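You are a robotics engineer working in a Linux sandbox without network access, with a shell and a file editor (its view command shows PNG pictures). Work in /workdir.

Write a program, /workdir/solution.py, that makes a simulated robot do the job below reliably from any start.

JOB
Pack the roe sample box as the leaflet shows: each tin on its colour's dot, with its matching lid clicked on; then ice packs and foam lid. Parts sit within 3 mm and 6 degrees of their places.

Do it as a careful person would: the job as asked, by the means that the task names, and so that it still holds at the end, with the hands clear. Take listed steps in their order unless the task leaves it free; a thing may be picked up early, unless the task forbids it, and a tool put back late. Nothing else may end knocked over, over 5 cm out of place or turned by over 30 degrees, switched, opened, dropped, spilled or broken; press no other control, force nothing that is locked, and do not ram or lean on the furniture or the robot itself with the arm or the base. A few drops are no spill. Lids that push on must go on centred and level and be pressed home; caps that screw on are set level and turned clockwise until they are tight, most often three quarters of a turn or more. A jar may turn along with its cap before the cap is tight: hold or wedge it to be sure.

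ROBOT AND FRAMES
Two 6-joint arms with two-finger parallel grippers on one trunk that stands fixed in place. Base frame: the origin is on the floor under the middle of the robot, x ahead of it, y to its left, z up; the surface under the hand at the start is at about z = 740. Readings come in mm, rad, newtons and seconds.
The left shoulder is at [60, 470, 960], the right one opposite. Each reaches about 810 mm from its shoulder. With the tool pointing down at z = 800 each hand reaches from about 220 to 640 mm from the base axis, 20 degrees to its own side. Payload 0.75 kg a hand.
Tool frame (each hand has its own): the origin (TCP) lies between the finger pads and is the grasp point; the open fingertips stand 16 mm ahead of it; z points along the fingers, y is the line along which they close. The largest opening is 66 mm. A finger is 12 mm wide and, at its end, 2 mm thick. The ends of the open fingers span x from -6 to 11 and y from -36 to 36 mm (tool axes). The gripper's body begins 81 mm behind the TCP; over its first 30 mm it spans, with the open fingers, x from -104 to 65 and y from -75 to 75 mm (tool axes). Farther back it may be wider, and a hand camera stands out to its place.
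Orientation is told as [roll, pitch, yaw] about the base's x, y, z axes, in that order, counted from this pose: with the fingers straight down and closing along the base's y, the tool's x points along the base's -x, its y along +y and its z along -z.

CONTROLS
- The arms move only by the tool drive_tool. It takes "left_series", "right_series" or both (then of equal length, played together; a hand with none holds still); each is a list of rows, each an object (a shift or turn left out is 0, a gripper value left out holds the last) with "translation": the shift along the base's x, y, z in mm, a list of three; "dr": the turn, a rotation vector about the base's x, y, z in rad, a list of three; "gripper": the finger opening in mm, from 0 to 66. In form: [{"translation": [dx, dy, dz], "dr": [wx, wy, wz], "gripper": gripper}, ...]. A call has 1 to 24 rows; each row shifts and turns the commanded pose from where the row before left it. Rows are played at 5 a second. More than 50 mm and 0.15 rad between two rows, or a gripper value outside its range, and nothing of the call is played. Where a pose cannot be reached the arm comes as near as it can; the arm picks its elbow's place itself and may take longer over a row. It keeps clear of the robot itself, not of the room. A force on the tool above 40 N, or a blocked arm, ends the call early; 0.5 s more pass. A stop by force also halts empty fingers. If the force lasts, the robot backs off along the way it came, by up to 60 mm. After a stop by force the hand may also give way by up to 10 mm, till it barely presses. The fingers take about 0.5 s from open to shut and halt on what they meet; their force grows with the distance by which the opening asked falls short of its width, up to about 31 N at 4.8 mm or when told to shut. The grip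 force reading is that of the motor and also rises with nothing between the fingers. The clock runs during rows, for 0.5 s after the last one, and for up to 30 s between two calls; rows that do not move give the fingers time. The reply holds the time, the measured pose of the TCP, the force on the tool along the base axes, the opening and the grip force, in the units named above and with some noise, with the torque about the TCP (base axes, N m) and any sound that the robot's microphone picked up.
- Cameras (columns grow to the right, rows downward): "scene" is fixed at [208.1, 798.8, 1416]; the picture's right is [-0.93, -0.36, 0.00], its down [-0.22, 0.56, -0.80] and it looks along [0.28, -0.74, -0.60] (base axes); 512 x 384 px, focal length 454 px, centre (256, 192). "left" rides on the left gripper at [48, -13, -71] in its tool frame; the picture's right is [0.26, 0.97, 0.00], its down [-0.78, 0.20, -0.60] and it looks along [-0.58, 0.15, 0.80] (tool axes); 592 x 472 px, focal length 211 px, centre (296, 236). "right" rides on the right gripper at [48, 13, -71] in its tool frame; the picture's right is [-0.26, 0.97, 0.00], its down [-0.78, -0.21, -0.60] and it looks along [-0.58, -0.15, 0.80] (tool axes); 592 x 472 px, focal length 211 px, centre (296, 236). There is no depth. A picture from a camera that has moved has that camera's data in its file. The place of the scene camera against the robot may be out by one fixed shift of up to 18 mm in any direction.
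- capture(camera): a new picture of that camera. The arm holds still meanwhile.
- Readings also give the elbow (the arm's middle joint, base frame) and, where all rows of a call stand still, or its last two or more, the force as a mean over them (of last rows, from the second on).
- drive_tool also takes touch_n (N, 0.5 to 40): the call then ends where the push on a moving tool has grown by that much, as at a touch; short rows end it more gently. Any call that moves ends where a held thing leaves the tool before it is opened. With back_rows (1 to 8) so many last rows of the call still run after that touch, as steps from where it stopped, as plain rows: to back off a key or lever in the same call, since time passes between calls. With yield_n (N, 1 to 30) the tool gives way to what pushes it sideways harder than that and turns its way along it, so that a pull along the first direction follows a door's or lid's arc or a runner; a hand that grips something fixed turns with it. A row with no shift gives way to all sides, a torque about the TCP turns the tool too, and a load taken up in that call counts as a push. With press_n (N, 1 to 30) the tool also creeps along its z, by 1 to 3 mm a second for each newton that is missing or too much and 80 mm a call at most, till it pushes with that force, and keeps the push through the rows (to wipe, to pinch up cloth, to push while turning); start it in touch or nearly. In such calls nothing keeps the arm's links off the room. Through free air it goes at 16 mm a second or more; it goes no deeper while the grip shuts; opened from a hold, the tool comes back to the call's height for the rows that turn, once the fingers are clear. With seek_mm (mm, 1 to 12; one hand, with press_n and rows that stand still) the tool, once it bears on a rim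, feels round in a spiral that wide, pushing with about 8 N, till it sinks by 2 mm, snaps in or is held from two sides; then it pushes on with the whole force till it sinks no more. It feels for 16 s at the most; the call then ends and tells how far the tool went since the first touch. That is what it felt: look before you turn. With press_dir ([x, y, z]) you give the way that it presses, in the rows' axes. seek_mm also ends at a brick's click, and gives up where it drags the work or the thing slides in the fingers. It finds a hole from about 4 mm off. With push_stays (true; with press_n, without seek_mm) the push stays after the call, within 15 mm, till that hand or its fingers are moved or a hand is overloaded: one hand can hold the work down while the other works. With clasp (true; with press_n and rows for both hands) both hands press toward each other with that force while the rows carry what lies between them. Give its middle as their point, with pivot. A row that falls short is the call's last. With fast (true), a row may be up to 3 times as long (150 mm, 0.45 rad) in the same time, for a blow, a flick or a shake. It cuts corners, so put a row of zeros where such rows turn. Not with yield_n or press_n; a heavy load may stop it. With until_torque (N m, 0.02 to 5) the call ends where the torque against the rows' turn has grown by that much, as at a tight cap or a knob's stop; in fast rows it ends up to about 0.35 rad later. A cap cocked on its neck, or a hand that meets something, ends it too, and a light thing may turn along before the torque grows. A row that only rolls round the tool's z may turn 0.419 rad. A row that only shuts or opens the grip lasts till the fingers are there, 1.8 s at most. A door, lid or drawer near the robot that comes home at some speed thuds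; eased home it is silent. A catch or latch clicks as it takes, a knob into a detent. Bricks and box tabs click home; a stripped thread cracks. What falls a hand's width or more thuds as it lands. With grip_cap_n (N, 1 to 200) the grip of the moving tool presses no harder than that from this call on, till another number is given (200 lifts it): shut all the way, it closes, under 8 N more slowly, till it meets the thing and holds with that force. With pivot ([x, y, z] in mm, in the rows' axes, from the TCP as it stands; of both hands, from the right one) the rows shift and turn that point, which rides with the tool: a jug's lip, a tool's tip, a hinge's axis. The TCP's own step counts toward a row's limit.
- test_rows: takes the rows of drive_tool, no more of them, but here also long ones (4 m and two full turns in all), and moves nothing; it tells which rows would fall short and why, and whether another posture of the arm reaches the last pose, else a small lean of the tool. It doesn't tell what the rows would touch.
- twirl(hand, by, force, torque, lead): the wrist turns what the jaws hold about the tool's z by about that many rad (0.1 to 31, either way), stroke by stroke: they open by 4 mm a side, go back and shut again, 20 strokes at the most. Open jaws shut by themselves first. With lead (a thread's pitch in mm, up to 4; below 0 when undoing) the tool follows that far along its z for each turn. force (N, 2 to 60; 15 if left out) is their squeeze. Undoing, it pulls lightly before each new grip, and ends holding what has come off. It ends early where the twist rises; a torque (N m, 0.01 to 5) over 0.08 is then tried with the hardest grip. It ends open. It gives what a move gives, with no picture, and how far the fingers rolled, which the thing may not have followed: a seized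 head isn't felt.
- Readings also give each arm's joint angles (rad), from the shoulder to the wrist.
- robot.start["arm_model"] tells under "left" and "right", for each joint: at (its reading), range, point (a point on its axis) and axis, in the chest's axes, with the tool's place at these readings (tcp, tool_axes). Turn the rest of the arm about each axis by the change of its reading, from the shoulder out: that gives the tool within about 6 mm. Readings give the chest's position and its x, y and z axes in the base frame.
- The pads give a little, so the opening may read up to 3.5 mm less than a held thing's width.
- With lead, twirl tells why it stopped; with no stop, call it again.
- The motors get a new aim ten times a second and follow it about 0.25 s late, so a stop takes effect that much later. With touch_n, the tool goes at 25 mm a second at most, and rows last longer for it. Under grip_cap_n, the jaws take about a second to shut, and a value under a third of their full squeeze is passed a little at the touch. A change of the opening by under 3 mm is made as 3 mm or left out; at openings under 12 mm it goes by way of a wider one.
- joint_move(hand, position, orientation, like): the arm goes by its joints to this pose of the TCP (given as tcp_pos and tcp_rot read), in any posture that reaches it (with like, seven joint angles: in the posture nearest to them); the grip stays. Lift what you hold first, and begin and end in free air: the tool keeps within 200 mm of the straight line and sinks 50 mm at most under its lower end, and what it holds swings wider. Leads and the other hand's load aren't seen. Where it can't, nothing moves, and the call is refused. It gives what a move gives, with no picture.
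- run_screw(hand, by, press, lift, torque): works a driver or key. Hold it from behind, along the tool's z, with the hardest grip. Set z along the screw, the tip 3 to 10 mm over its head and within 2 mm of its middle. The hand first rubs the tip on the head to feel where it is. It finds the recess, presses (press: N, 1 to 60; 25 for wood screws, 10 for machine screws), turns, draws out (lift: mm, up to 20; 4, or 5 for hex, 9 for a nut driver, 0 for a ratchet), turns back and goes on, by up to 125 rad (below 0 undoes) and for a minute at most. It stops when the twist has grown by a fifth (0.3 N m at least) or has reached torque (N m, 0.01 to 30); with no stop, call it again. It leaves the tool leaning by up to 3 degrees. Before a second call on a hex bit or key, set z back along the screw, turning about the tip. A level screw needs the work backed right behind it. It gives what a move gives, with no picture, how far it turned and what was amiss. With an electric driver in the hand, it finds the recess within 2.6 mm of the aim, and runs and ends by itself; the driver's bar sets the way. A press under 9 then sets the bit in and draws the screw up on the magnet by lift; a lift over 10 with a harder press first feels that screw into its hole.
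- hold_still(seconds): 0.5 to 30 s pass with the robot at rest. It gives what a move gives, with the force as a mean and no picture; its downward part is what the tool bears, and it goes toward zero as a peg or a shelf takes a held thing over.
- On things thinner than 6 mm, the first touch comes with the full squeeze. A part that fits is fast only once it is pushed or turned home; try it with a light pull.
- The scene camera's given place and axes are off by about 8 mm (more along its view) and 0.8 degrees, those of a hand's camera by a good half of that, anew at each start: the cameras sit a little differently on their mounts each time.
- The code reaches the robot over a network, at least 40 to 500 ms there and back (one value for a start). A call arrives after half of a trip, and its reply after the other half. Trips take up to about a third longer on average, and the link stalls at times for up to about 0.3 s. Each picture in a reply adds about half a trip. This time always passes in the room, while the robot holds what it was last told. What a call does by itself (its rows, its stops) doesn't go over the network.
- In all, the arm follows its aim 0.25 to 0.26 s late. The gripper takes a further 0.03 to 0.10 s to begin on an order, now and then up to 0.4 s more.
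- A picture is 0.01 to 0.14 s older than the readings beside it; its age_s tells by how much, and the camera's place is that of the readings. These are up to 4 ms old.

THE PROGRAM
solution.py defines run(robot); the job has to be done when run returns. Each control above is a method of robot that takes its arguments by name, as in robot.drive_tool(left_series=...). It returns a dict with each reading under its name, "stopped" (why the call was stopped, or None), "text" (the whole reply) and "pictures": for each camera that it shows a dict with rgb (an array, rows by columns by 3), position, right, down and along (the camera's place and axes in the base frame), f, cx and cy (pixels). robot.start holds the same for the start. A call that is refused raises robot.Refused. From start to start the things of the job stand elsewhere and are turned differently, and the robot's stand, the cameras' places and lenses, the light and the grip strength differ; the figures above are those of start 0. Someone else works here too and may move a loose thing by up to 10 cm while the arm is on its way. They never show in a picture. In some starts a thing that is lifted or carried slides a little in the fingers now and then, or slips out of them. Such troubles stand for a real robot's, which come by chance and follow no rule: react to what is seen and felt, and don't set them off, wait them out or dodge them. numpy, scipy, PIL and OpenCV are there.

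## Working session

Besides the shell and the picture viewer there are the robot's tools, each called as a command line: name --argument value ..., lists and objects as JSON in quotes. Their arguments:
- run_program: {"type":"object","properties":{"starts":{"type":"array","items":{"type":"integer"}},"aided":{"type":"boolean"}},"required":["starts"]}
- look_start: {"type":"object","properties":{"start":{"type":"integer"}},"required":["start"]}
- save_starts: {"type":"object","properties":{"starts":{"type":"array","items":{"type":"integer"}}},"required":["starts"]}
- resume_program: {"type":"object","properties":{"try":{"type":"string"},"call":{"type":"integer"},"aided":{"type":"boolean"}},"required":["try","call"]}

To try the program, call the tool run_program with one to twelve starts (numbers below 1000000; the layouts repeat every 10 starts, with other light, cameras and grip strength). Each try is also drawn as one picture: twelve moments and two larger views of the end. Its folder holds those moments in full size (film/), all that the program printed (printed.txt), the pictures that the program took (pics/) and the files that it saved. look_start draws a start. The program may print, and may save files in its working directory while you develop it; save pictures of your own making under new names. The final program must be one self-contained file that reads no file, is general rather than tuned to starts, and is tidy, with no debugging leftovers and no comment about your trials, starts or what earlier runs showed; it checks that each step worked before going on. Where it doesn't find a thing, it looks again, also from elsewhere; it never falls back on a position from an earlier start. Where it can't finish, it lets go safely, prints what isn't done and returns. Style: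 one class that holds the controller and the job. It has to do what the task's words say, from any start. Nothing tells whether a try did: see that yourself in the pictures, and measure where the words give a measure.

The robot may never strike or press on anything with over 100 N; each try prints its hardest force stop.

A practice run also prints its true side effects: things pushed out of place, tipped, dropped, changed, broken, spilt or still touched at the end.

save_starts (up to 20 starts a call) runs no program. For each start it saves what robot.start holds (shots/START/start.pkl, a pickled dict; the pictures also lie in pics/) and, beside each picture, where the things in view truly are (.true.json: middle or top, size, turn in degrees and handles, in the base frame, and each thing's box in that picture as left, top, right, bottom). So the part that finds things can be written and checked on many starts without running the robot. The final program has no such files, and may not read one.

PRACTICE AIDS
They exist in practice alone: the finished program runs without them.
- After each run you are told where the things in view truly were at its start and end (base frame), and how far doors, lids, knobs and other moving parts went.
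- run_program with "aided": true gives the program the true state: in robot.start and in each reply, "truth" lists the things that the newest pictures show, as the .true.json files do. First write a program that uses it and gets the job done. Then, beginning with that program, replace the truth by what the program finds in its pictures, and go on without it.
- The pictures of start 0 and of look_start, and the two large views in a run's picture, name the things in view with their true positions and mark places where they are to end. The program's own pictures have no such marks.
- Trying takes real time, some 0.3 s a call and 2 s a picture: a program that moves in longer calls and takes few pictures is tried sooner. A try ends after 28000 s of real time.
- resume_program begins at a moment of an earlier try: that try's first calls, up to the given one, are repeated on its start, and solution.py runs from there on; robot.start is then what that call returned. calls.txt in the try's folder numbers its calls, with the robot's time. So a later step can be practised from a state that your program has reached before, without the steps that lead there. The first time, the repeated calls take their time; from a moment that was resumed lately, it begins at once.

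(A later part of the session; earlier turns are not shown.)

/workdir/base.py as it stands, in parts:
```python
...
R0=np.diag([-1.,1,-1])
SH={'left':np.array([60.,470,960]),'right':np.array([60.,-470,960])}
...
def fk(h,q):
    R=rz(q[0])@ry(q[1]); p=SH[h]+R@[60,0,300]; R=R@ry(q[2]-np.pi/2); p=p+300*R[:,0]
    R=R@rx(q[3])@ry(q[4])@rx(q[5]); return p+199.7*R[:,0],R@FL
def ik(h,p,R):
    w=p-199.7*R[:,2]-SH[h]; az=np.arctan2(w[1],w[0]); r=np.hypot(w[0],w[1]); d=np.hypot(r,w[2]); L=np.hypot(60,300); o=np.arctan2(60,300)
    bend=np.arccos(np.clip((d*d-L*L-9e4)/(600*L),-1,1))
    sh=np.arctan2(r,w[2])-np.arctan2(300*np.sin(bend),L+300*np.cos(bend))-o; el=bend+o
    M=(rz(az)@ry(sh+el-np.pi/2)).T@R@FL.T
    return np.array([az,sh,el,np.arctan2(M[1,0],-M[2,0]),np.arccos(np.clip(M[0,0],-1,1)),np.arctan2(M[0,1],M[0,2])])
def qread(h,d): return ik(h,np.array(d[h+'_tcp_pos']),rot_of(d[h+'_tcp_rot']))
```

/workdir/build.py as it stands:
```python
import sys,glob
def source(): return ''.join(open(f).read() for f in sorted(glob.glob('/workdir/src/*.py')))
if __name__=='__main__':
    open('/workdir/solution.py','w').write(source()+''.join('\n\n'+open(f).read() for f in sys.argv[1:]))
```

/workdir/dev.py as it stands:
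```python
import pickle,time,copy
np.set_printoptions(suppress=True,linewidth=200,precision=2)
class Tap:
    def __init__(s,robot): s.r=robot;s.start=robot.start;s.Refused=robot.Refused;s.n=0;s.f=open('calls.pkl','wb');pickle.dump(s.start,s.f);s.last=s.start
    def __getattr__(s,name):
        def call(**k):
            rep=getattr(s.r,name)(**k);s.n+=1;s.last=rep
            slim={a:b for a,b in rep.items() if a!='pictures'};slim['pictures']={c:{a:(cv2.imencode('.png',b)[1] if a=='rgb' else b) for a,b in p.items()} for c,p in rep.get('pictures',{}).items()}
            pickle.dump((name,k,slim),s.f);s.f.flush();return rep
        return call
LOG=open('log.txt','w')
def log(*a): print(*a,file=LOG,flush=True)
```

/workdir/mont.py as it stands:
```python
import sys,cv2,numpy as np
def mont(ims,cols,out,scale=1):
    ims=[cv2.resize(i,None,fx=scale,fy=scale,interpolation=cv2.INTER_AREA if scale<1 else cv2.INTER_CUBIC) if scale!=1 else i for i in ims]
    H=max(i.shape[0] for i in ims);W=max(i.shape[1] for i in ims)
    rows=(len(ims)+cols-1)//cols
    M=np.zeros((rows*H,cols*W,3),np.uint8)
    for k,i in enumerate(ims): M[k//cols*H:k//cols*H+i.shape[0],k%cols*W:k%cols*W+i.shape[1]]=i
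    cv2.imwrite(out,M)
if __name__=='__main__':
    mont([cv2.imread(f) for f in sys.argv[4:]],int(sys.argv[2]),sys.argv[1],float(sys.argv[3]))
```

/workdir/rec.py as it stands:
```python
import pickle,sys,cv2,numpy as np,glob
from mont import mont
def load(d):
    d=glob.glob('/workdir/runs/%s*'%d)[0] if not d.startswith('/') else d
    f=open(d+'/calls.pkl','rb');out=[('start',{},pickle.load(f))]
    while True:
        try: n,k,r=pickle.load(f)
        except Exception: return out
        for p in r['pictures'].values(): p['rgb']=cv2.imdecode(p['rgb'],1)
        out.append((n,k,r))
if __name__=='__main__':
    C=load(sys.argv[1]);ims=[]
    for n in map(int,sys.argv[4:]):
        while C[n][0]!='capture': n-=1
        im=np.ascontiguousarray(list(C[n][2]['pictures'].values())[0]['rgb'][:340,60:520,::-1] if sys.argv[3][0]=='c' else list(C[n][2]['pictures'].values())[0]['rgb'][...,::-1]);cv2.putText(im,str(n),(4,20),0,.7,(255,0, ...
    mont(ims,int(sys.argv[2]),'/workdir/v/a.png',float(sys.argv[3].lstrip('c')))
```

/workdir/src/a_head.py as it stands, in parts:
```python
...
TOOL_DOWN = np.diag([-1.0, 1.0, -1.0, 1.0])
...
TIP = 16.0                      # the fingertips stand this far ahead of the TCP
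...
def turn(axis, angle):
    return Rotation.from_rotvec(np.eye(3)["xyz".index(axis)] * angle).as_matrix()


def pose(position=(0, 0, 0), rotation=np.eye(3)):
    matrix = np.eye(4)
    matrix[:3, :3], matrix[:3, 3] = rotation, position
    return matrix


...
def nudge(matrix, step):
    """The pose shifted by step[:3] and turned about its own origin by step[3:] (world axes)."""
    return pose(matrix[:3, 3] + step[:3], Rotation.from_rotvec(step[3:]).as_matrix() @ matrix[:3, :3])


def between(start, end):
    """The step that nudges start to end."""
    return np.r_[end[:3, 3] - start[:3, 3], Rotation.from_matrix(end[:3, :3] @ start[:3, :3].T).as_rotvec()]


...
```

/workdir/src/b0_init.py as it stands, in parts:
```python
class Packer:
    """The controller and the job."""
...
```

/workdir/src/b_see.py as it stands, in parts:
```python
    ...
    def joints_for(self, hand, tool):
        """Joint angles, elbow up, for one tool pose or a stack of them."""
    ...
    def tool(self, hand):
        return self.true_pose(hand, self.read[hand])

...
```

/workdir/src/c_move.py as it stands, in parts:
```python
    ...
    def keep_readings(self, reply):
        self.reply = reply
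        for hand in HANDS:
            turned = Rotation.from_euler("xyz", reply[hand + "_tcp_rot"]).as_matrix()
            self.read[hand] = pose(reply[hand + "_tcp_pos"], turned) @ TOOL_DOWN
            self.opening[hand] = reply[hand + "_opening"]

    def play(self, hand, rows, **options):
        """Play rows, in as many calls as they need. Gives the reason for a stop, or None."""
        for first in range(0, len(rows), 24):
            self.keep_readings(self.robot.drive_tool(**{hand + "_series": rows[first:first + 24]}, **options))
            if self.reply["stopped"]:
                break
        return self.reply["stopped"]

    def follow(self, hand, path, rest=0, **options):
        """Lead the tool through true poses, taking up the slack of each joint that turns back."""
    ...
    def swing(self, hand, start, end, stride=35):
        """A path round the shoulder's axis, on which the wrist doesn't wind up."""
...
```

View /workdir/v/a.png

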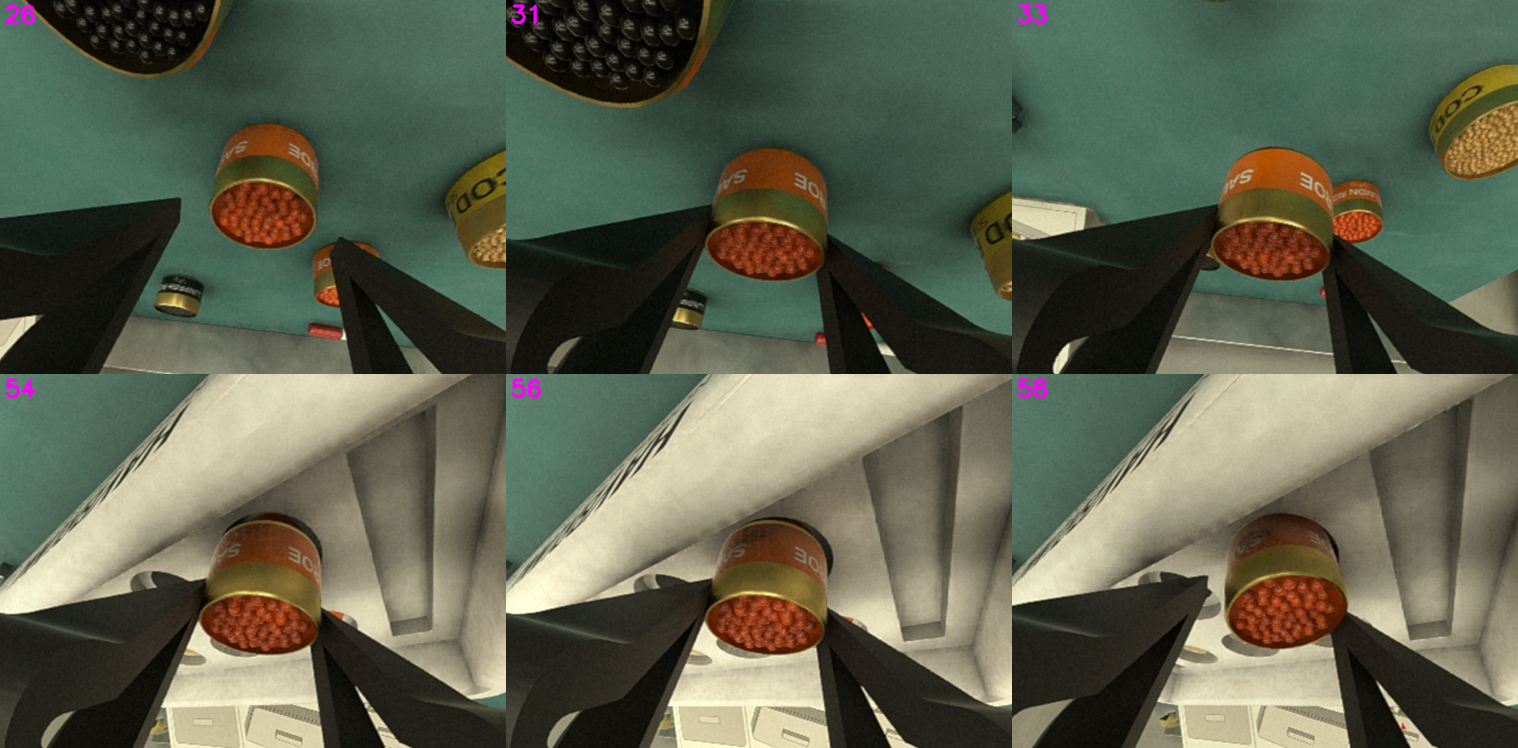

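```bash
cd /workdir; python3 - <<'E'
from rec import *
C=load('007_start3');ims=[]
for n,(x,y) in ((54,(298,190)),(33,(298,192)),(62,(290,130)),(107,(296,190)),(111,(296,190)),(115,(296,190))):
    while C[n][0]!='capture': n-=1
    im=C[n][2]['pictures']['left']['rgb'][y-75:y+75,x-85:x+85,::-1];im=cv2.resize((255*(im/255)**.7).astype(np.uint8),None,fx=3,fy=3,interpolation=cv2.INTER_CUBIC);cv2.putText(im,str(n),(4,20),0,.7,(255,0,255),2);ims.append(im)
mont(ims,3,'v/a.png')
for n in (54,56,58,60,62,107,111,113,115,117,121):
    while C[n][0]!='capture': n-=1
    print(n,[(t['name'][7:],t['centre'],t['tilt']) for t in C[n][2]['truth'] if ('orange' in t['name'] and abs(t['centre'][0]-460)<30) or 'sample' in t['name']])
E
```

```text
54 [('roe tin', [458.0, 70.0, 788.0], 0), ('mple box', [495.0, 0.0, 771.0], 0)]
56 [('roe tin', [460.0, 66.0, 783.0], 1), ('mple box', [497.0, -2.0, 771.0], 0)]
58 [('roe tin', [461.0, 69.0, 779.0], 13), ('mple box', [497.0, -2.0, 771.0], 0)]
60 [('roe tin', [458.0, 69.0, 771.0], 0), ('mple box', [494.0, -1.0, 771.0], 0)]
62 [('roe tin', [458.0, 69.0, 771.0], 0), ('mple box', [494.0, -1.0, 771.0], 0)]
107 [('roe tin', [458.0, 69.0, 771.0], 0), ('tin lid', [457.0, 67.0, 800.0], 0), ('mple box', [494.0, -1.0, 771.0], 0)]
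111 [('roe tin', [459.0, 69.0, 771.0], 0), ('tin lid', [459.0, 69.0, 785.0], 0), ('mple box', [495.0, -1.0, 771.0], 0)]
113 [('roe tin', [461.0, 68.0, 771.0], 0), ('tin lid', [461.0, 67.0, 785.0], 0), ('mple box', [496.0, -2.0, 771.0], 0)]
115 [('roe tin', [463.0, 67.0, 771.0], 1), ('tin lid', [463.0, 67.0, 784.0], 1), ('mple box', [497.0, -2.0, 771.0], 0)]
117 [('roe tin', [458.0, 69.0, 771.0], 0), ('tin lid', [458.0, 69.0, 784.0], 0), ('mple box', [493.0, -1.0, 771.0], 1)]
121 [('roe tin', [458.0, 73.0, 771.0], 0), ('tin lid', [458.0, 73.0, 784.0], 0), ('mple box', [493.0, 2.0, 771.0], 0)]
```

View /workdir/v/a.png

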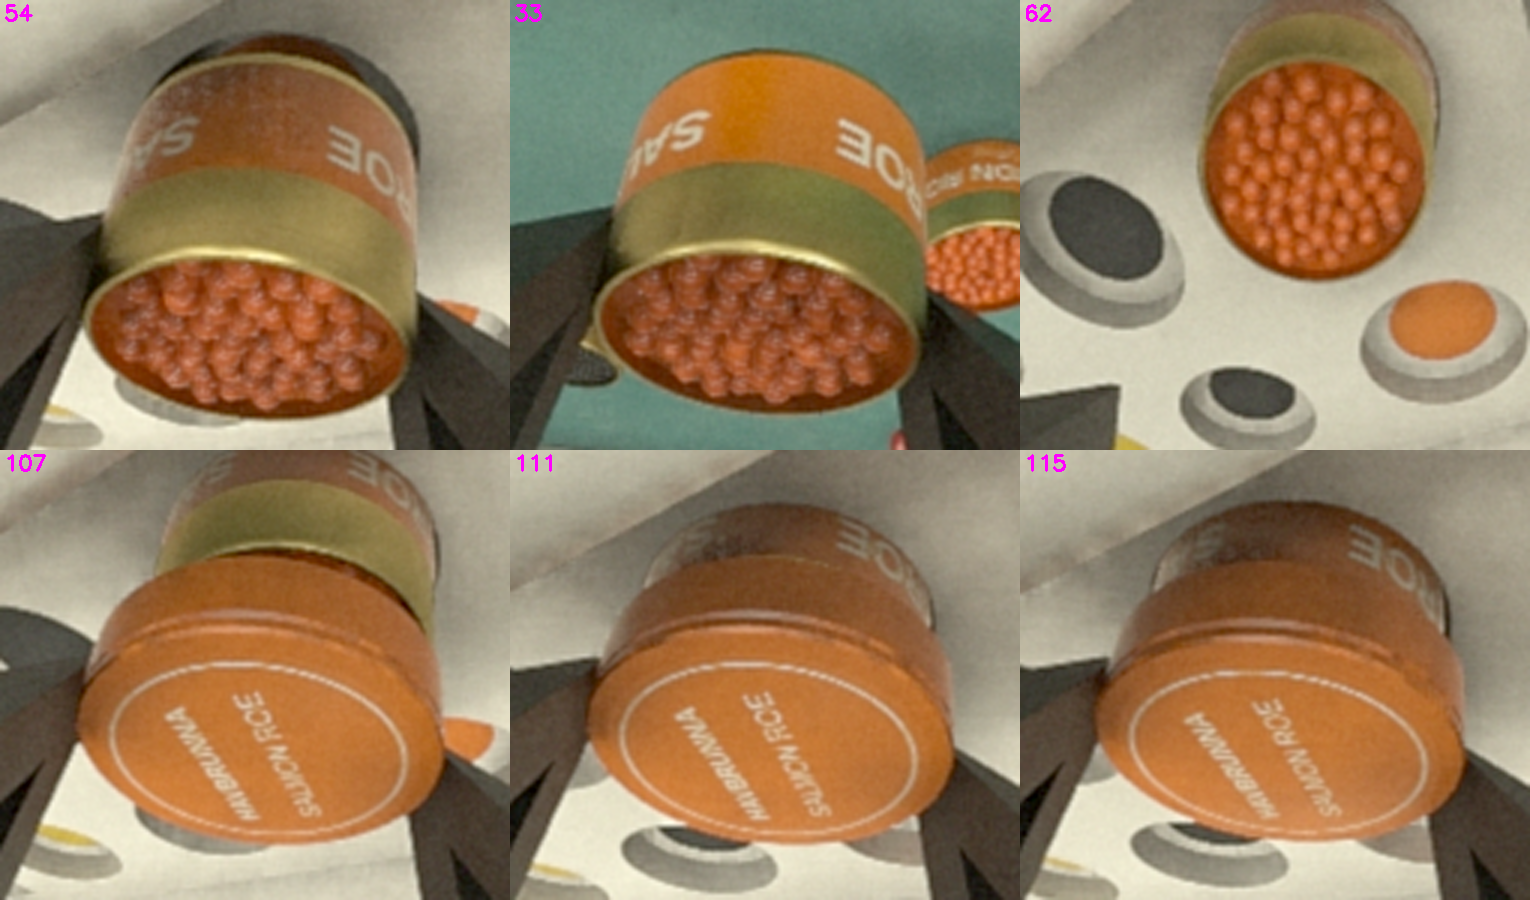

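```bash
cd /workdir; cat > f7.py <<'E'
from base import *
import glob
np.set_printoptions(suppress=True,linewidth=200,precision=2)
def jac(h,q):
    p,R=fk(h,q);J=[]
    for k in range(6):
        d=q.copy();d[k]+=1e-6;p2,R2=fk(h,d);J.append(np.r_[(p2-p)/1e-3,Rot.from_matrix(R2@R.T).as_rotvec()/1e-6])
    return np.array(J).T
for f in sorted(glob.glob('runs/00[46]*/log.pkl'))[:7]:
    st,log=pickle.load(open(f,'rb'))
    for h in SH:
        L=[d for d in log if d['tag']=='move' and d['hand']==h]
        if len(L)<8: continue
        q=np.array([qread(h,d) for d in L]);c=np.array([ik(h,*d['cmd'][h]) for d in L])
        tau=np.array([jac(h,a).T@np.r_[d[h+'_wrist_force'],d[h+'_ft_torque']] for a,d in zip(q,L)]);e=(c-q)*1e3;s=''
        for j in range(6):
            A=np.c_[tau[:,j],np.ones(len(L))];x=np.linalg.lstsq(A,e[:,j],rcond=None)[0];s+='%7.1f %5.1f (%.1f/%.1f) '%(x[0],x[1],np.std(A@x-e[:,j]),e[:,j].std())
        print(f[5:16],h[0],len(L),s)
E
python3 f7.py
```

```text
004_start0/ r 109    -0.3   8.6 (1.3/1.3)    -3.8   3.3 (5.7/7.1)    -0.8  -4.5 (3.1/3.5)    -4.2 -28.4 (3.0/3.1)    -1.5 -10.4 (3.9/4.2)   -19.2  25.9 (3.6/3.8) 
004_start10 r 109    -0.4   7.5 (1.5/1.5)    -5.2   0.1 (5.3/7.4)    -1.0  -0.1 (2.2/2.7)     1.8 -28.1 (3.2/3.2)    -1.0  -9.7 (3.6/3.7)    -4.6  24.7 (3.2/3.2) 
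006_start0/ l 10     1.7  -0.3 (2.4/2.4)     1.9 -16.1 (13.8/14.1)    -0.6  10.5 (11.7/11.9)    -1.7   1.0 (1.7/1.7)     0.6 -18.1 (6.6/6.9)   -30.0  -1.3 (2.3/2.3) 
006_start0/ r 10    -5.7   4.2 (3.1/3.4)     0.3 -14.0 (11.8/11.8)     0.8  20.0 (8.2/8.8)    -2.9  -7.5 (2.3/2.4)    -0.4 -27.2 (5.9/6.0)    29.8   9.3 (4.3/4.3) 
006_start1/ l 10    -3.7   3.9 (3.0/3.1)     3.5 -19.7 (10.8/11.7)     0.4  12.2 (7.7/7.9)     9.2  -0.4 (1.3/1.8)     0.2 -16.8 (5.5/5.6)    16.6   2.5 (2.7/2.7) 
006_start1/ r 10    -7.0   2.4 (1.9/2.3)     0.8 -11.2 (11.6/11.6)    -0.5  14.6 (8.8/9.0)    -6.5  -3.1 (2.1/2.3)     0.1 -24.7 (7.1/7.1)   -39.8   7.4 (4.0/4.3) 
006_start16 l 10    -7.0   2.1 (5.5/5.7)     5.1 -20.8 (9.3/12.2)    -0.9   9.6 (10.1/10.7)     4.4   3.5 (2.5/2.5)     0.8 -13.4 (7.0/7.5)   -78.0  -1.2 (6.1/6.4) 
006_start16 r 10    -3.2   0.9 (1.7/1.9)     0.3 -18.5 (8.7/8.7)     1.9  29.4 (10.1/12.2)    -6.9  -6.2 (2.3/2.4)    -1.1 -34.0 (7.7/8.2)    10.7   5.4 (3.1/3.1) 
006_start17 l 10    -4.1   0.5 (3.2/3.3)     1.9 -21.9 (15.9/16.1)     1.6  30.3 (27.5/27.8)    -5.5   1.6 (1.7/1.8)    -1.1 -28.8 (12.8/13.0)   -12.5   1.3 (3.9/3.9) 
006_start17 r 10    -5.0  -1.3 (1.4/1.7)     2.0 -19.2 (10.8/11.1)     1.0  32.9 (10.3/11.2)    -9.3  -4.2 (3.0/3.4)    -1.1 -35.7 (5.9/7.0)    14.9   2.7 (2.9/3.0) 
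006_start18 l 10     1.2   1.2 (5.1/5.1)     6.8 -24.5 (14.7/18.3)    -2.0  18.1 (23.5/25.2)     0.7   3.8 (2.8/2.8)     1.2 -21.8 (12.4/13.0)  -110.4  -1.9 (6.2/6.7) 
006_start18 r 10    -4.2  -2.2 (4.1/4.2)     3.5 -23.1 (8.4/9.8)    -0.7  19.4 (7.3/7.9)     2.2  -5.4 (1.2/1.2)     0.5 -20.6 (5.3/5.5)  -151.2   2.4 (2.9/5.1) 
```

```bash
cd /workdir; cat > f8.py <<'E'
from base import *
from rec import load
import sys
np.set_printoptions(suppress=True,linewidth=200,precision=1,floatmode='fixed')
C=load(sys.argv[1]);h='left';prev=C[0][2];P=np.array(prev[h+'_tcp_pos']);R=R0.copy()
for n,(name,k,r) in enumerate(C):
    if name!='drive_tool': continue
    rows=k.get(h+'_series',[]);c0=ik(h,P,R)
    for row in rows: P=P+row.get('translation',[0,0,0]);R=Rot.from_rotvec(row.get('dr',[0,0,0])).as_matrix()@R
    if int(sys.argv[2])<=n<=int(sys.argv[3]):
        f=lambda a:' '.join('%6.1f'%x for x in a*1e3)
        print('%3d %2d %.1f'%(n,len(rows),r['time']-prev['time']),'cmd',f(ik(h,P,R)-c0),' got',f(qread(h,r)-qread(h,prev)),' off',f(ik(h,P,R)-qread(h,r)))
    prev=r
E
python3 f8.py 007_start3 34 55;python3 f8.py 007_start3 87 108
```

```text
 34 12 3.3 cmd -582.0  136.0 -233.1   41.8  121.9  -33.6  got -585.0  108.9 -234.8   46.1  130.9  -45.8  off    6.3    8.7  -23.1   -1.1   -5.8    8.0
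 36  2 1.3 cmd    8.0    9.6   -1.6  -25.4  -26.2   22.5  got    8.7   10.2   -3.3  -24.3  -19.0   23.8  off    5.5    8.1  -21.4   -2.2  -13.0    6.8
 37  2 1.1 cmd   -8.8   -5.7    9.0    0.2   -0.9   -8.9  got   -2.8    0.1    0.9    4.1   -9.2  -10.1  off   -0.4    2.3  -13.3   -6.0   -4.8    8.0
 38  2 1.1 cmd   -2.0   -6.0    3.7   -4.3   14.4    9.5  got   -0.4    0.5   -1.9   -8.2   16.5   12.1  off   -2.0   -4.2   -7.8   -2.1   -6.8    5.4
 39  2 1.0 cmd   -1.7   -7.6    2.9    7.3  -14.2  -10.8  got   -0.7    0.1    0.2    2.6   -2.3   -5.4  off   -3.0  -11.9   -5.0    2.6  -18.8   -0.1
 41  7 2.9 cmd   -1.8   68.5   35.6    9.4  -96.5  -10.5  got   -2.2   50.8   31.9    7.7  -97.6   -6.2  off   -2.5    5.9   -1.3    4.3  -17.6   -4.4
 43  2 1.3 cmd    6.1    4.4    5.6  -10.8   -8.5    8.8  got   -0.8    7.9    5.3   -7.2  -14.2    7.4  off    4.4    2.3   -1.0    0.7  -11.9   -3.1
 44  2 1.1 cmd    1.7  -12.9   -8.6   -0.8   16.0   -7.6  got    1.9   -0.2    0.3   -1.7   10.6   -9.7  off    4.2  -10.3   -9.9    1.6   -6.5   -0.9
 45  2 1.0 cmd   -0.4  -11.4   -5.7    2.2   -2.5   11.2  got    0.7   -0.7    0.3   -0.6   -1.2   13.8  off    3.0  -21.0  -16.0    4.4   -7.8   -3.6
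 46  2 1.1 cmd   -3.6   -3.3   -3.2    3.0    2.6  -12.4  got    0.5   -0.2   -7.0   -1.9    2.0   -4.2  off   -1.0  -24.0  -12.3    9.3   -7.2  -11.7
 48  5 2.4 cmd   -1.0   48.8   25.7    6.5  -50.4   -4.9  got   -0.6   17.9   22.1    5.3  -54.9   -2.4  off   -1.5    6.9   -8.7   10.5   -2.6  -14.2
 50  2 1.4 cmd   -0.4   12.7  -13.7    2.2    4.9   -2.7  got   -0.3   11.9    0.6   -0.5    0.6   -0.0  off   -1.6    7.7  -23.0   13.2    1.7  -16.9
 51  2 1.0 cmd   -1.2    1.0   -6.0    1.9    4.4   -4.2  got   -0.1    2.3   -6.4   16.3    7.0  -24.4  off   -2.7    6.4  -22.6   -1.2   -0.9    3.3
 52  2 1.1 cmd   -1.0   -5.3    1.9  -17.7  -11.1   24.4  got   -0.5    0.1   -0.1  -12.0   -6.8   22.8  off   -3.2    1.0  -20.6   -6.9   -5.2    4.9
 53  2 1.0 cmd   -0.7   -5.9    2.6   -1.8    6.9   -7.3  got    0.4   -0.3   -0.3  -10.5    4.5    5.0  off   -4.4   -4.5  -17.7    1.7   -2.8   -7.4
 55  4 2.1 cmd    6.4   39.3   19.4   -4.3  -58.8    7.1  got    0.0   15.2    4.0   -7.0  -44.3    2.8  off    2.0   19.6   -2.3    4.4  -17.2   -3.1
 87 11 3.2 cmd -170.2  698.3 -1090.6   -8.9  416.3    5.2  got -178.1  693.5 -1082.3   47.1  405.0  -60.9  off   -5.4    9.1  -22.9    9.2   -1.3   -4.8
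 89  2 1.3 cmd    3.2  -37.8   -2.9  -14.7    9.6    9.8  got    0.0   -8.4   -2.9  -18.7    8.2   13.4  off   -2.2  -20.3  -22.9   13.3    0.0   -8.4
 90  2 1.1 cmd    0.5   -8.7   -3.4    9.9    4.9  -11.7  got    2.1   -8.6   -1.5    1.6    5.1   -0.3  off   -3.8  -20.4  -24.9   21.7   -0.2  -19.8
 91  2 1.0 cmd   -4.9   -0.7   -1.1    5.4   -2.5   -7.5  got    0.0   -0.3   -3.4    4.9    1.5   -7.6  off   -8.7  -20.8  -22.6   22.2   -4.2  -19.7
 92  2 1.1 cmd   -2.0   -1.1   10.6    0.3   -6.3    0.9  got   -1.5   -3.1    2.5    4.7  -13.5   -4.6  off   -9.1  -18.8  -14.6   17.7    3.0  -14.1
 94  6 2.7 cmd   -0.9   62.0   22.8    1.7  -45.2   -3.3  got   -0.9   37.7   18.4   -4.9  -42.1    4.0  off   -9.1    5.5  -10.3   24.3   -0.1  -21.4
 96  2 1.3 cmd    5.9    9.8  -15.4   -9.6    8.1    9.1  got    0.2    9.3   -1.9   -2.2    6.7    3.4  off   -3.4    6.1  -23.8   16.9    1.2  -15.6
 97  2 1.1 cmd    0.9   -0.7   -4.3   -4.0  -10.4    0.8  got   -0.5    0.9   -4.6    4.0   -5.7  -11.7  off   -2.0    4.4  -23.4    8.9   -3.5   -3.2
 98  2 1.0 cmd    1.4   -4.7    2.4   -8.9    5.3   13.3  got    1.1   -0.5    0.7  -20.0   -1.6   27.0  off   -1.7    0.2  -21.7   20.0    3.4  -17.0
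 99  2 1.1 cmd    0.2   -2.6   -0.5   14.5    5.1  -17.9  got    3.1    1.3   -3.5    4.5   11.0   -6.9  off   -4.6   -3.7  -18.7   29.9   -2.4  -27.9
101  3 1.9 cmd   -6.2   23.4   20.7    8.5  -45.8   -6.9  got   -1.2   12.7    9.2   11.3  -40.2  -14.6  off   -9.6    6.9   -7.1   27.1   -8.0  -20.2
103  2 1.3 cmd   -4.5    6.4    0.6   12.2    9.0   -7.2  got   -5.7    2.2    7.4   14.1   -3.2   -2.8  off   -8.4   11.1  -13.9   25.2    4.2  -24.6
104  2 1.0 cmd    4.1    4.4  -17.0   -8.5    7.4   -1.2  got    0.1    5.8   -5.0    2.0   10.9  -11.0  off   -4.4    9.7  -26.0   14.8    0.7  -14.7
105  2 1.1 cmd    1.8   -5.4   -3.1   -7.1   -9.7   13.3  got    0.2   -0.5   -7.3   -1.4   -1.3    1.6  off   -2.8    4.8  -21.7    9.0   -7.7   -3.0
106  2 1.1 cmd    0.7   -4.0   13.7   -6.1   -2.3    8.0  got   -0.2   -0.0    1.1  -19.8   -5.8   26.0  off   -1.9    0.8   -9.2   22.8   -4.3  -21.0
108  4 1.9 cmd    1.1   34.5    8.1   20.8  -27.2  -24.5  got    2.4   23.6   13.1   13.6  -30.0  -18.1  off   -3.2   11.7  -14.2   30.0   -1.5  -27.5
```

```bash
cd /workdir; cat > f9.py <<'E'
from base import *
st,log=pickle.load(open('runs/004_start10/log.pkl','rb'));h='right';L=[d for d in log if d['tag']!='cap']
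f=lambda a:' '.join('%5.1f'%x for x in a*1e3)
for n,(a,b) in enumerate(zip(L,L[1:])):
    if 58<n<110:
        dp=b['cmd'][h][0]-a['cmd'][h][0];dr=Rot.from_matrix(b['cmd'][h][1]@a['cmd'][h][1].T).as_rotvec()
        print('%3d'%n,'dp %.1f dr %4.1f'%(np.linalg.norm(dp),1e3*np.linalg.norm(dr)),'cmd',f(ik(h,*b['cmd'][h])-ik(h,*a['cmd'][h])),' off',f(ik(h,*b['cmd'][h])-qread(h,b)))
E
python3 f9.py
```

```text
 59 dp 3.6 dr 24.0 cmd   0.0   0.0   0.0  24.0   0.0   0.0  off   7.5   4.3   2.5 -23.0 -10.2  24.3
 60 dp 1.8 dr 12.0 cmd   0.0   0.0   0.0 -12.0  -0.0  -0.0  off   7.2   4.4   2.0 -30.2  -9.7  21.8
 61 dp 1.8 dr 12.0 cmd   0.0   0.0   0.0 -12.0   0.0  -0.0  off   7.5   4.4   0.8 -28.8 -12.1  23.6
 62 dp 1.8 dr 12.0 cmd   0.0   0.0   0.0 -12.0   0.0   0.0  off   7.6   3.7   2.0 -30.5  -7.8  23.1
 63 dp 1.8 dr 12.0 cmd   0.0   0.0   0.0 -12.0   0.0  -0.0  off   7.6   3.9   1.2 -34.3  -8.4  25.3
 64 dp 1.8 dr 12.0 cmd   0.0   0.0   0.0 -12.0   0.0  -0.0  off   7.8   3.3   2.5 -29.7 -13.2  24.0
 65 dp 1.8 dr 12.0 cmd   0.0   0.0   0.0 -12.0   0.0   0.0  off   7.9   3.3   1.6 -30.3  -7.2  25.4
 66 dp 1.8 dr 12.0 cmd   0.0   0.0   0.0 -12.0   0.0   0.0  off   7.8   3.7   0.8 -34.4  -7.8  23.0
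 67 dp 1.8 dr 12.0 cmd   0.0   0.0   0.0 -12.0   0.0  -0.0  off   8.3   5.0  -2.3 -34.8  -7.9  30.1
 68 dp 1.8 dr 12.0 cmd   0.0   0.0   0.0 -12.0   0.0   0.0  off   8.6   4.2  -1.1 -36.6  -6.0  29.4
 69 dp 1.8 dr 12.0 cmd   0.0   0.0   0.0 -12.0   0.0  -0.0  off   7.7   3.6  -0.2 -39.1  -5.9  33.8
 70 dp 3.6 dr 24.0 cmd   0.0   0.0   0.0 -24.0   0.0   0.0  off   7.6   3.6  -0.1 -37.2 -11.1  29.4
 71 dp 5.5 dr 36.0 cmd   0.0   0.0   0.0  36.0   0.0  -0.0  off   7.2   3.0   0.3 -28.6  -8.0  29.6
 72 dp 5.5 dr 36.0 cmd   0.0   0.0   0.0  36.0   0.0  -0.0  off   7.4   2.7   1.4 -25.6 -11.4  23.7
 73 dp 2.4 dr 12.0 cmd   0.0   0.0   0.0  -0.0  12.0   0.0  off   7.5   2.3   1.7 -28.0  -6.5  25.1
 74 dp 2.4 dr 12.0 cmd   0.0   0.0   0.0   0.0  12.0   0.0  off   7.8   3.2  -0.6 -27.1   0.1  22.9
 75 dp 2.4 dr 12.0 cmd   0.0   0.0   0.0  -0.0  12.0   0.0  off   8.2   2.2   0.9 -29.3  -5.6  24.3
 76 dp 2.4 dr 12.0 cmd   0.0   0.0   0.0  -0.0  12.0   0.0  off   8.1   3.3  -0.7 -26.5   1.0  22.4
 77 dp 4.8 dr 24.0 cmd   0.0   0.0   0.0   0.0  24.0   0.0  off   7.9   2.7  -0.4 -27.0  -0.7  22.0
 78 dp 2.4 dr 12.0 cmd   0.0   0.0   0.0   0.0 -12.0  -0.0  off   8.3   3.2  -1.4 -28.3 -13.2  23.1
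 79 dp 2.4 dr 12.0 cmd   0.0   0.0   0.0  -0.0 -12.0  -0.0  off   8.1   3.0  -0.4 -24.4 -12.9  22.7
 80 dp 2.4 dr 12.0 cmd   0.0   0.0   0.0   0.0 -12.0  -0.0  off   8.0   2.6  -0.4 -31.2 -20.7  25.0
 81 dp 2.4 dr 12.0 cmd   0.0   0.0   0.0   0.0 -12.0  -0.0  off   7.5   2.8   0.3 -31.9 -17.6  26.3
 82 dp 2.4 dr 12.0 cmd   0.0   0.0   0.0  -0.0 -12.0  -0.0  off   7.8   3.4  -1.6 -28.1 -19.2  26.2
 83 dp 2.4 dr 12.0 cmd   0.0   0.0   0.0   0.0 -12.0  -0.0  off   7.8   2.3   0.8 -31.6 -17.6  29.7
 84 dp 2.4 dr 12.0 cmd   0.0   0.0   0.0  -0.0 -12.0  -0.0  off   8.8   3.4  -1.4 -35.8 -12.6  34.6
 85 dp 2.4 dr 12.0 cmd   0.0   0.0   0.0  -0.0 -12.0  -0.0  off   8.0   3.2  -0.4 -30.1 -16.3  32.2
 86 dp 2.4 dr 12.0 cmd   0.0   0.0   0.0   0.0 -12.0  -0.0  off   7.3   1.4   1.6 -28.3 -13.4  24.1
 87 dp 2.4 dr 12.0 cmd   0.0   0.0   0.0  -0.0 -12.0  -0.0  off   7.7   2.9  -1.2 -25.9 -13.0  24.9
 88 dp 4.8 dr 24.0 cmd   0.0   0.0   0.0   0.0 -24.0  -0.0  off   7.5   1.6   0.2 -26.9 -11.1  24.0
 89 dp 7.2 dr 36.0 cmd   0.0   0.0   0.0   0.0  36.0   0.0  off   7.3   2.0   0.1 -27.7   1.6  22.2
 90 dp 7.2 dr 36.0 cmd   0.0   0.0   0.0  -0.0  36.0   0.0  off   7.7   2.5  -1.6 -27.8   0.8  23.7
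 91 dp 0.0 dr 12.0 cmd   0.0   0.0   0.0   0.0   0.0  12.0  off   8.8   2.2  -0.9 -30.2  -6.6  31.5
 92 dp 0.0 dr 12.0 cmd   0.0   0.0   0.0   0.0   0.0  12.0  off   8.1   2.8  -2.0 -25.9  -5.6  23.2
 93 dp 0.0 dr 12.0 cmd   0.0   0.0   0.0   0.0   0.0  12.0  off   8.7   1.9   0.0 -27.8  -8.5  29.4
 94 dp 0.0 dr 12.0 cmd   0.0   0.0   0.0   0.0   0.0  12.0  off   7.8   1.7  -0.2 -24.3  -7.7  23.3
 95 dp 0.0 dr 24.0 cmd   0.0   0.0   0.0   0.0   0.0  24.0  off   8.5   1.9  -0.4 -28.1  -7.9  32.4
 96 dp 0.0 dr 12.0 cmd   0.0   0.0   0.0   0.0   0.0 -12.0  off   8.4   2.0  -1.0 -28.1  -7.4  20.3
 97 dp 0.0 dr 12.0 cmd   0.0   0.0   0.0   0.0   0.0 -12.0  off   8.4   2.2  -1.8 -26.8  -6.5  24.5
 98 dp 0.0 dr 12.0 cmd   0.0   0.0   0.0   0.0   0.0 -12.0  off   8.0   1.5  -0.1 -29.3  -9.7  19.2
 99 dp 0.0 dr 12.0 cmd   0.0   0.0   0.0   0.0   0.0 -12.0  off   7.8   1.2   0.3 -25.3 -10.3  21.4
100 dp 0.0 dr 12.0 cmd   0.0   0.0   0.0   0.0   0.0 -12.0  off   7.4   1.5  -0.1 -29.5  -9.4  21.2
101 dp 0.0 dr 12.0 cmd   0.0   0.0   0.0   0.0   0.0 -12.0  off   7.5   0.8   1.1 -25.6 -11.1  18.1
102 dp 0.0 dr 12.0 cmd   0.0   0.0   0.0   0.0   0.0 -12.0  off   7.9   0.8   1.1 -31.8 -11.5  23.7
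103 dp 0.0 dr 12.0 cmd   0.0   0.0   0.0   0.0   0.0 -12.0  off   7.8   0.9  -0.1 -27.0 -10.5  20.8
104 dp 0.0 dr 12.0 cmd   0.0   0.0   0.0   0.0   0.0 -12.0  off   8.1   1.4  -0.8 -33.3  -9.7  26.3
105 dp 0.0 dr 12.0 cmd   0.0   0.0   0.0   0.0   0.0 -12.0  off   8.5   0.8   0.4 -28.6 -11.1  21.1
106 dp 0.0 dr 24.0 cmd   0.0   0.0   0.0   0.0   0.0 -24.0  off   8.6   0.9   0.4 -30.8 -11.3  23.1
107 dp 0.0 dr 36.0 cmd   0.0   0.0   0.0   0.0   0.0  36.0  off   7.6   1.1  -0.4 -28.7 -10.6  30.4
108 dp 0.0 dr 36.0 cmd   0.0   0.0   0.0   0.0   0.0  36.0  off   7.6   1.3  -0.8 -27.0  -9.9  27.6
109 dp 0.0 dr  0.0 cmd   0.0   0.0   0.0   0.0   0.0   0.0  off   7.6   0.9   0.1 -26.9 -10.5  27.6
```

```bash
cd /workdir; cat >> dev.py <<'E'
def hold_pose(at,yaw,tilt):
    R=turn('z',yaw)@turn('y',-tilt)@TOOL_DOWN[:3,:3]
    return pose(np.array(at,float)-TIP*R[:,2],R)
def up(p,z): return nudge(p,np.array([0,0,z,0,0,0.]))
E
cat > x2.py <<'E'
def run(robot):
    r=Tap(robot);p=Packer(r);h='left'
    p.follow('right',p.swing('right',p.tool('right'),hold_pose([340,-470,1000],0,0)))
    g=hold_pose([660,470,900],0,.45);p.follow(h,p.swing(h,p.tool(h),g),rest=2)
    def st(tag,g): log('%-8s'%tag,'%.1f'%p.reply['time'],' '.join('%6.1f'%x for x in between(g,p.tool(h))*[1,1,1,1e3,1e3,1e3]),'|',' '.join('%6.1f'%x for x in 1e3*(p.joints_for(h,p.read[h])-p.joints_for(h,g))))
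    def row(t,n=1,rest=0,**k): p.play(h,[{'translation':(np.array(t,float)/n).tolist()}]*n+[{}]*rest,**k)
    row([0,0,-30],4,1);g=p.tool(h)
    for i in range(4): p.play(h,[{}]);st('zero',g)
    for i in range(2): p.keep_readings(r.hold_still(seconds=1));st('hold',g)
    for i in range(4): row([0,0,-.1]);st('tiny',g)
    for i in range(5): row([0,0,-2]);g=up(g,-2);st('down2',g)
    for i in range(4): row([0,0,-2],4);g=up(g,-2);st('down2/4',g)
    for i in range(4): row([0,0,-2],1,3);g=up(g,-2);st('down2+3',g)
    for s in (1,1,1,1,-1,-1,-1,-1,-1,-1): row([0,s,-1]);g=nudge(g,np.array([0,s,-1,0,0,0.]));st('y%d'%s,g)
    for s in (1,1,1,-1,-1,-1): row([s,0,-1]);g=nudge(g,np.array([s,0,-1,0,0,0.]));st('x%d'%s,g)
    for i in range(4): p.play(h,[{'dr':[0,0,.0005]}]);st('dr',g)
    for i in range(3): row([0,0,-4],2,touch_n=10);g=up(g,-4);st('touch',g)
E
python3 build.py dev.py x2.py
```

```text
(no output)
```

run_program --starts '[3]' --aided true

```text
start 3: the program ran to its end; ended at 57 s after 49 calls; force stops 0; side effects: none; picture: runs/008_start3/film.png
truly, at the start (base frame, mm): orange roe tin middle [567.0, 360.0, 757.0], turned -89.0 degrees; orange roe tin middle [643.0, 422.0, 757.0], turned -177.0 degrees; black roe tin middle [495.0, 331.0, 757.0], turned 146.0 degrees; black roe tin middle [731.0, 272.0, 757.0], turned -8.0 degrees; yellow roe tin middle [564.0, 471.0, 757.0], turned 108.0 degrees; yellow roe tin middle [301.0, 168.0, 757.0], turned -118.0 degrees; small ice pack middle [275.0, -104.0, 760.0], turned 105.0 degrees; small ice pack middle [623.0, 6.0, 760.0], turned -85.0 degrees; foam box lid middle [458.0, -408.0, 762.0], turned -131.0 degrees; orange tin lid middle [310.0, 293.0, 746.0], turned 178.0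 degrees; orange tin lid middle [329.0, 63.0, 746.0], turned 107.0 degrees; black tin lid middle [350.0, 421.0, 746.0], turned -12.0 degrees; black tin lid middle [400.0, 239.0, 746.0], turned -98.0 degrees; yellow tin lid middle [488.0, 207.0, 746.0], turned 84.0 degrees; yellow tin lid middle [403.0, 339.0, 746.0], turned -21.0 degrees; foam sample box middle [495.0, 0.0, 771.0], turned -90.0 degrees
truly, at the end (base frame, mm): orange roe tin middle [567.0, 360.0, 757.0], turned -89.0 degrees; orange roe tin middle [643.0, 422.0, 757.0], turned -177.0 degrees; black roe tin middle [495.0, 331.0, 757.0], turned 146.0 degrees; black roe tin middle [731.0, 272.0, 757.0], turned -8.0 degrees; yellow roe tin middle [564.0, 471.0, 757.0], turned 108.0 degrees; yellow roe tin middle [301.0, 168.0, 757.0], turned -118.0 degrees; small ice pack middle [275.0, -104.0, 760.0], turned 105.0 degrees; foam box lid middle [458.0, -408.0, 762.0], turned -131.0 degrees; orange tin lid middle [310.0, 293.0, 746.0], turned 178.0 degrees; orange tin lid middle [329.0, 63.0, 746.0], turned 107.0 degrees; black tin lid middle [350.0, 421.0, 746.0], turned -12.0 degrees; black tin lid middle [400.0, 239.0, 746.0], turned -98.0 degrees; yellow tin lid middle [488.0, 207.0, 746.0], turned 84.0 degrees; yellow tin lid middle [403.0, 339.0, 746.0], turned -21.0 degrees; marker pen middle [850.0, 500.0, 749.0], turned -102.0 degrees
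```

```bash
cd /workdir; cat $(ls -d runs/* | tail -1)/log.txt
```

```text
zero     11.7   -0.2    0.0   -0.4    0.0    2.0    0.0 |   -0.0    0.8   -0.7    0.0    1.9   -0.1
zero     12.6   -0.2   -0.1   -0.8    0.0    2.0    0.0 |   -0.2    1.4   -0.2    0.2    0.9   -0.3
zero     13.4   -0.3   -0.1   -1.0    0.0    2.0    0.0 |   -0.2    1.3    0.6    0.1    0.1   -0.3
zero     14.3   -0.4   -0.1   -1.3    0.0    2.0    0.0 |   -0.2    1.3    1.6    0.1   -1.0   -0.3
hold     15.9   -0.6   -0.1   -1.5    0.0    3.0   -0.0 |   -0.2    1.4    1.9    0.1   -0.3   -0.3
hold     17.6   -0.8   -0.1   -2.0   -1.8    3.0   -0.9 |    0.6    1.4    3.7   -3.3   -2.1    3.0
tiny     18.4   -1.2   -0.1   -2.4   -1.8    5.0   -0.9 |    0.6    1.6    4.2   -3.2   -0.7    2.9
tiny     19.3   -1.2   -0.1   -2.6   -1.8    5.0   -0.9 |    0.6    1.8    4.5   -3.3   -1.2    2.9
tiny     20.2   -1.3   -0.1   -2.8   -1.8    5.0   -0.9 |    0.6    1.7    5.3   -3.3   -2.0    2.9
tiny     21.0   -1.4   -0.1   -2.9   -1.8    5.0   -0.9 |    0.6    1.5    6.1   -3.3   -2.5    3.0
down2    21.9   -1.3   -0.4   -1.8   -1.8    7.0   -0.9 |   -0.0    1.4    1.7   -2.8    3.9    2.0
down2    22.7   -0.6   -0.3   -0.8   -1.8    3.0   -0.9 |    0.2    0.5    1.0   -3.0    1.5    2.4
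down2    23.6    0.1   -0.1    0.9   -1.8    0.0   -0.9 |    0.6   -0.8   -1.7   -3.3    2.6    2.9
down2    24.4   -0.4   -0.1    0.0   -1.8    1.0   -0.9 |    0.6   -0.8    1.2   -3.3    0.7    3.0
down2    25.3    0.0   -0.3    0.3   -1.8    0.0    1.1 |   -0.1   -0.4   -0.3   -1.6    0.7   -0.8
down2/4  26.7   -0.8   -0.5   -0.1   -1.8    3.0    1.1 |   -0.5   -1.1    1.4   -1.3    2.7   -1.4
down2/4  28.2   -0.8   -0.3   -0.8   -1.8    3.0   -0.9 |    0.2   -0.1    2.1   -3.1    1.0    2.5
down2/4  29.6   -0.6   -0.2   -0.7   -1.8    5.0   -0.9 |    0.4    1.4   -1.6   -3.1    5.2    2.7
down2/4  31.1    0.2   -0.4    0.1   -1.8    2.0   -0.9 |   -0.0    1.5   -3.7   -2.9    4.3    2.2
down2+3  32.6    0.2   -0.2    0.0   -0.9    0.0    0.6 |   -0.2    0.7   -1.2   -0.7    0.6   -0.5
down2+3  34.0    0.0   -0.3   -0.9   -1.8    2.0   -0.9 |    0.2    2.3   -1.5   -3.2    1.3    2.6
down2+3  35.5    0.3   -0.2    0.3   -1.8    0.0   -0.9 |    0.4    0.6   -2.1   -3.3    1.6    2.9
down2+3  36.9   -0.7   -0.1   -0.4   -1.8    2.0   -0.9 |    0.6   -0.8    2.3   -3.5    0.6    3.2
y1       37.8   -0.4   -1.6   -0.7   -1.8    2.0   -2.9 |   -2.0    0.7    0.7   -3.1    0.7    2.3
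y1       38.6   -0.2   -2.2   -0.1   -1.8    0.0   -2.9 |   -3.2   -0.5    1.3   -2.3   -0.8    0.7
y1       39.7   -0.6   -2.2   -1.5   -1.8    5.0   -1.9 |   -3.4    2.6   -0.8   -1.3    3.3   -1.1
y1       40.6   -0.2   -2.0   -0.8   -1.8    2.0   -2.9 |   -2.8    1.4   -0.4   -2.5    1.0    1.2
y-1      41.4   -0.6   -0.9   -2.1   -1.8    5.0   -1.9 |   -0.8    3.5   -0.4   -3.1    2.0    2.6
y-1      42.3   -0.1    0.1   -1.4   -1.8    1.0   -1.9 |    1.2    2.3    0.5   -4.7   -1.8    5.6
y-1      43.1   -0.5    1.0   -2.3   -1.8    3.0    1.1 |    2.4    3.3    1.4   -3.5   -1.6    3.1
y-1      44.0   -0.2    1.5   -1.6   -2.7    1.0    2.7 |    3.5    2.3    1.3   -4.5   -2.5    3.0
y-1      44.8   -0.2    1.9   -0.7   -2.7    1.0    2.7 |    4.3    0.9    0.6   -5.0   -0.4    4.1
y-1      45.7    0.0    2.0   -1.0   -3.6   -0.0    2.3 |    4.8    1.6    0.8   -7.1   -2.3    6.3
x1       46.5   -1.4    1.7   -3.0   -2.7    5.0    2.7 |    3.9    2.4    5.0   -4.8   -2.4    3.6
x1       47.4   -2.7    1.8   -3.5   -3.6    7.0    2.3 |    4.5   -0.1   10.9   -6.8   -3.8    5.8
x1       48.3   -4.0    1.6   -6.3   -2.7   13.0    2.7 |    3.7    2.9   13.8   -4.6   -3.7    3.4
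x-1      49.1   -2.5    1.5   -5.1   -2.7   10.0    2.7 |    3.5    4.5    7.3   -4.5   -1.7    3.1
x-1      50.0   -0.7    1.6   -4.0   -2.7    7.0    2.7 |    3.7    7.3   -1.0   -4.6    0.8    3.3
x-1      50.8   -0.7    1.6   -4.6   -2.7    7.0    2.7 |    3.7    8.3   -0.7   -4.7   -0.6    3.4
dr       51.7   -0.8    1.6   -4.9   -2.7    7.0    2.7 |    3.7    8.4    0.1   -4.7   -1.5    3.4
dr       52.5   -0.9    1.5   -5.0   -2.7    7.0    2.7 |    3.5    8.3    0.8   -4.5   -2.0    3.1
dr       53.4   -0.9    1.7   -5.2   -2.7    9.0    0.7 |    4.2    9.5   -1.4   -6.4    1.0    7.0
dr       54.2   -1.0    1.7   -5.4   -2.7    9.0    2.7 |    3.9    9.5   -0.6   -4.8    0.2    3.7
touch    55.3   -1.2    1.1   -2.4   -3.6    3.0    2.3 |    3.1    1.4    5.4   -6.0   -3.7    4.0
touch    56.4   -0.2    1.1   -0.3   -3.6    0.0    1.3 |    3.2   -0.1    1.4   -6.9   -1.2    5.8
touch    57.4   -0.8    1.0   -1.2   -2.7    3.0    2.7 |    2.5    0.8    2.1   -4.0    0.2    1.8
```

```bash
cd /workdir; python3 - <<'E'
from base import *
from rec import load
np.set_printoptions(suppress=True,linewidth=200,precision=4,floatmode='fixed')
C=load('007_start3');h='left'
for n in list(range(48,56))+list(range(101,109)):
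    name,k,r=C[n]
    if name=='drive_tool': print(n,np.array(r['left_joint angles']),qread(h,r),r['left_tcp_rot'],r['left_tcp_pos'])
    else: print(n,r['pictures']['left']['right'],r['pictures']['left']['position'])
E
```

```text
48 [0.7800 0.6390 0.0000 1.5390 0.0210 0.5010 0.0090] [-0.7795  0.6365  1.5423 -0.0216  0.4975 -0.0082] [-0.024, -0.465, -0.749] [458.6, 73.2, 815.8]
49 [ 0.4973  0.8568 -0.1358] [395.0000 115.4000 856.8000]
50 [0.7800 0.6510 0.0000 1.5390 0.0230 0.5010 0.0070] [-0.7797  0.6483  1.5429 -0.0221  0.4980 -0.0082] [-0.024, -0.452, -0.749] [457.0, 74.5, 808.9]
51 [0.7800 0.6530 0.0000 1.5340 0.0090 0.5080 0.0300] [-0.7799  0.6506  1.5364 -0.0058  0.5051 -0.0326] [-0.021, -0.449, -0.738] [458.5, 75.1, 809.1]
52 [0.7800 0.6530 0.0000 1.5340 0.0210 0.5010 0.0050] [-0.7804  0.6507  1.5363 -0.0178  0.4982 -0.0098] [-0.021, -0.456, -0.752] [458.4, 73.2, 809.7]
53 [0.7800 0.6530 0.0000 1.5320 0.0280 0.5040 0.0030] [-0.7799  0.6504  1.5360 -0.0282  0.5027 -0.0049] [-0.028, -0.452, -0.747] [457.4, 73.1, 809.6]
54 [ 0.4964  0.8573 -0.1362] [394.7000 115.2000 852.0000]
55 [0.7800 0.6670 0.0000 1.5380 0.0350 0.4590 0.0020] [-0.7799  0.6656  1.5401 -0.0352  0.4584 -0.0021] [-0.033, -0.477, -0.742] [460.1, 69.9, 803.7]
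101 [0.7730 0.6340 0.0000 1.5180 0.0510 0.5390 0.0000] [-0.7744  0.6329  1.5211 -0.0490  0.5375 -0.0033] [-0.047, -0.449, -0.724] [459.1, 72.6, 821.5]
102 [ 0.4823  0.8625 -0.1528] [396.3000 114.3000 864.0000]
103 [0.7800 0.6370 0.0000 1.5270 0.0350 0.5360 0.0050] [-0.7801  0.6351  1.5284 -0.0350  0.5344 -0.0061] [-0.035, -0.443, -0.74] [456.2, 73.0, 818.0]
104 [0.7800 0.6420 0.0000 1.5220 0.0330 0.5460 0.0170] [-0.7799  0.6409  1.5234 -0.0330  0.5453 -0.0172] [-0.038, -0.431, -0.73] [455.6, 73.9, 815.5]
105 [0.7800 0.6420 0.0000 1.5150 0.0330 0.5460 0.0170] [-0.7797  0.6404  1.5161 -0.0344  0.5440 -0.0156] [-0.039, -0.44, -0.73] [457.6, 71.9, 818.3]
106 [ 0.7800  0.6420  0.0000  1.5150  0.0540  0.5390 -0.0100] [-0.7799  0.6404  1.5173 -0.0542  0.5382  0.0105] [-0.045, -0.445, -0.74] [456.6, 69.9, 818.5]
107 [ 0.4937  0.8566 -0.1500] [394.4000 112.3000 861.4000]
108 [0.7770 0.6650 0.0000 1.5290 0.0420 0.5100 0.0050] [-0.7776  0.6640  1.5304 -0.0407  0.5083 -0.0076] [-0.04, -0.438, -0.73] [456.7, 73.9, 803.4]
```

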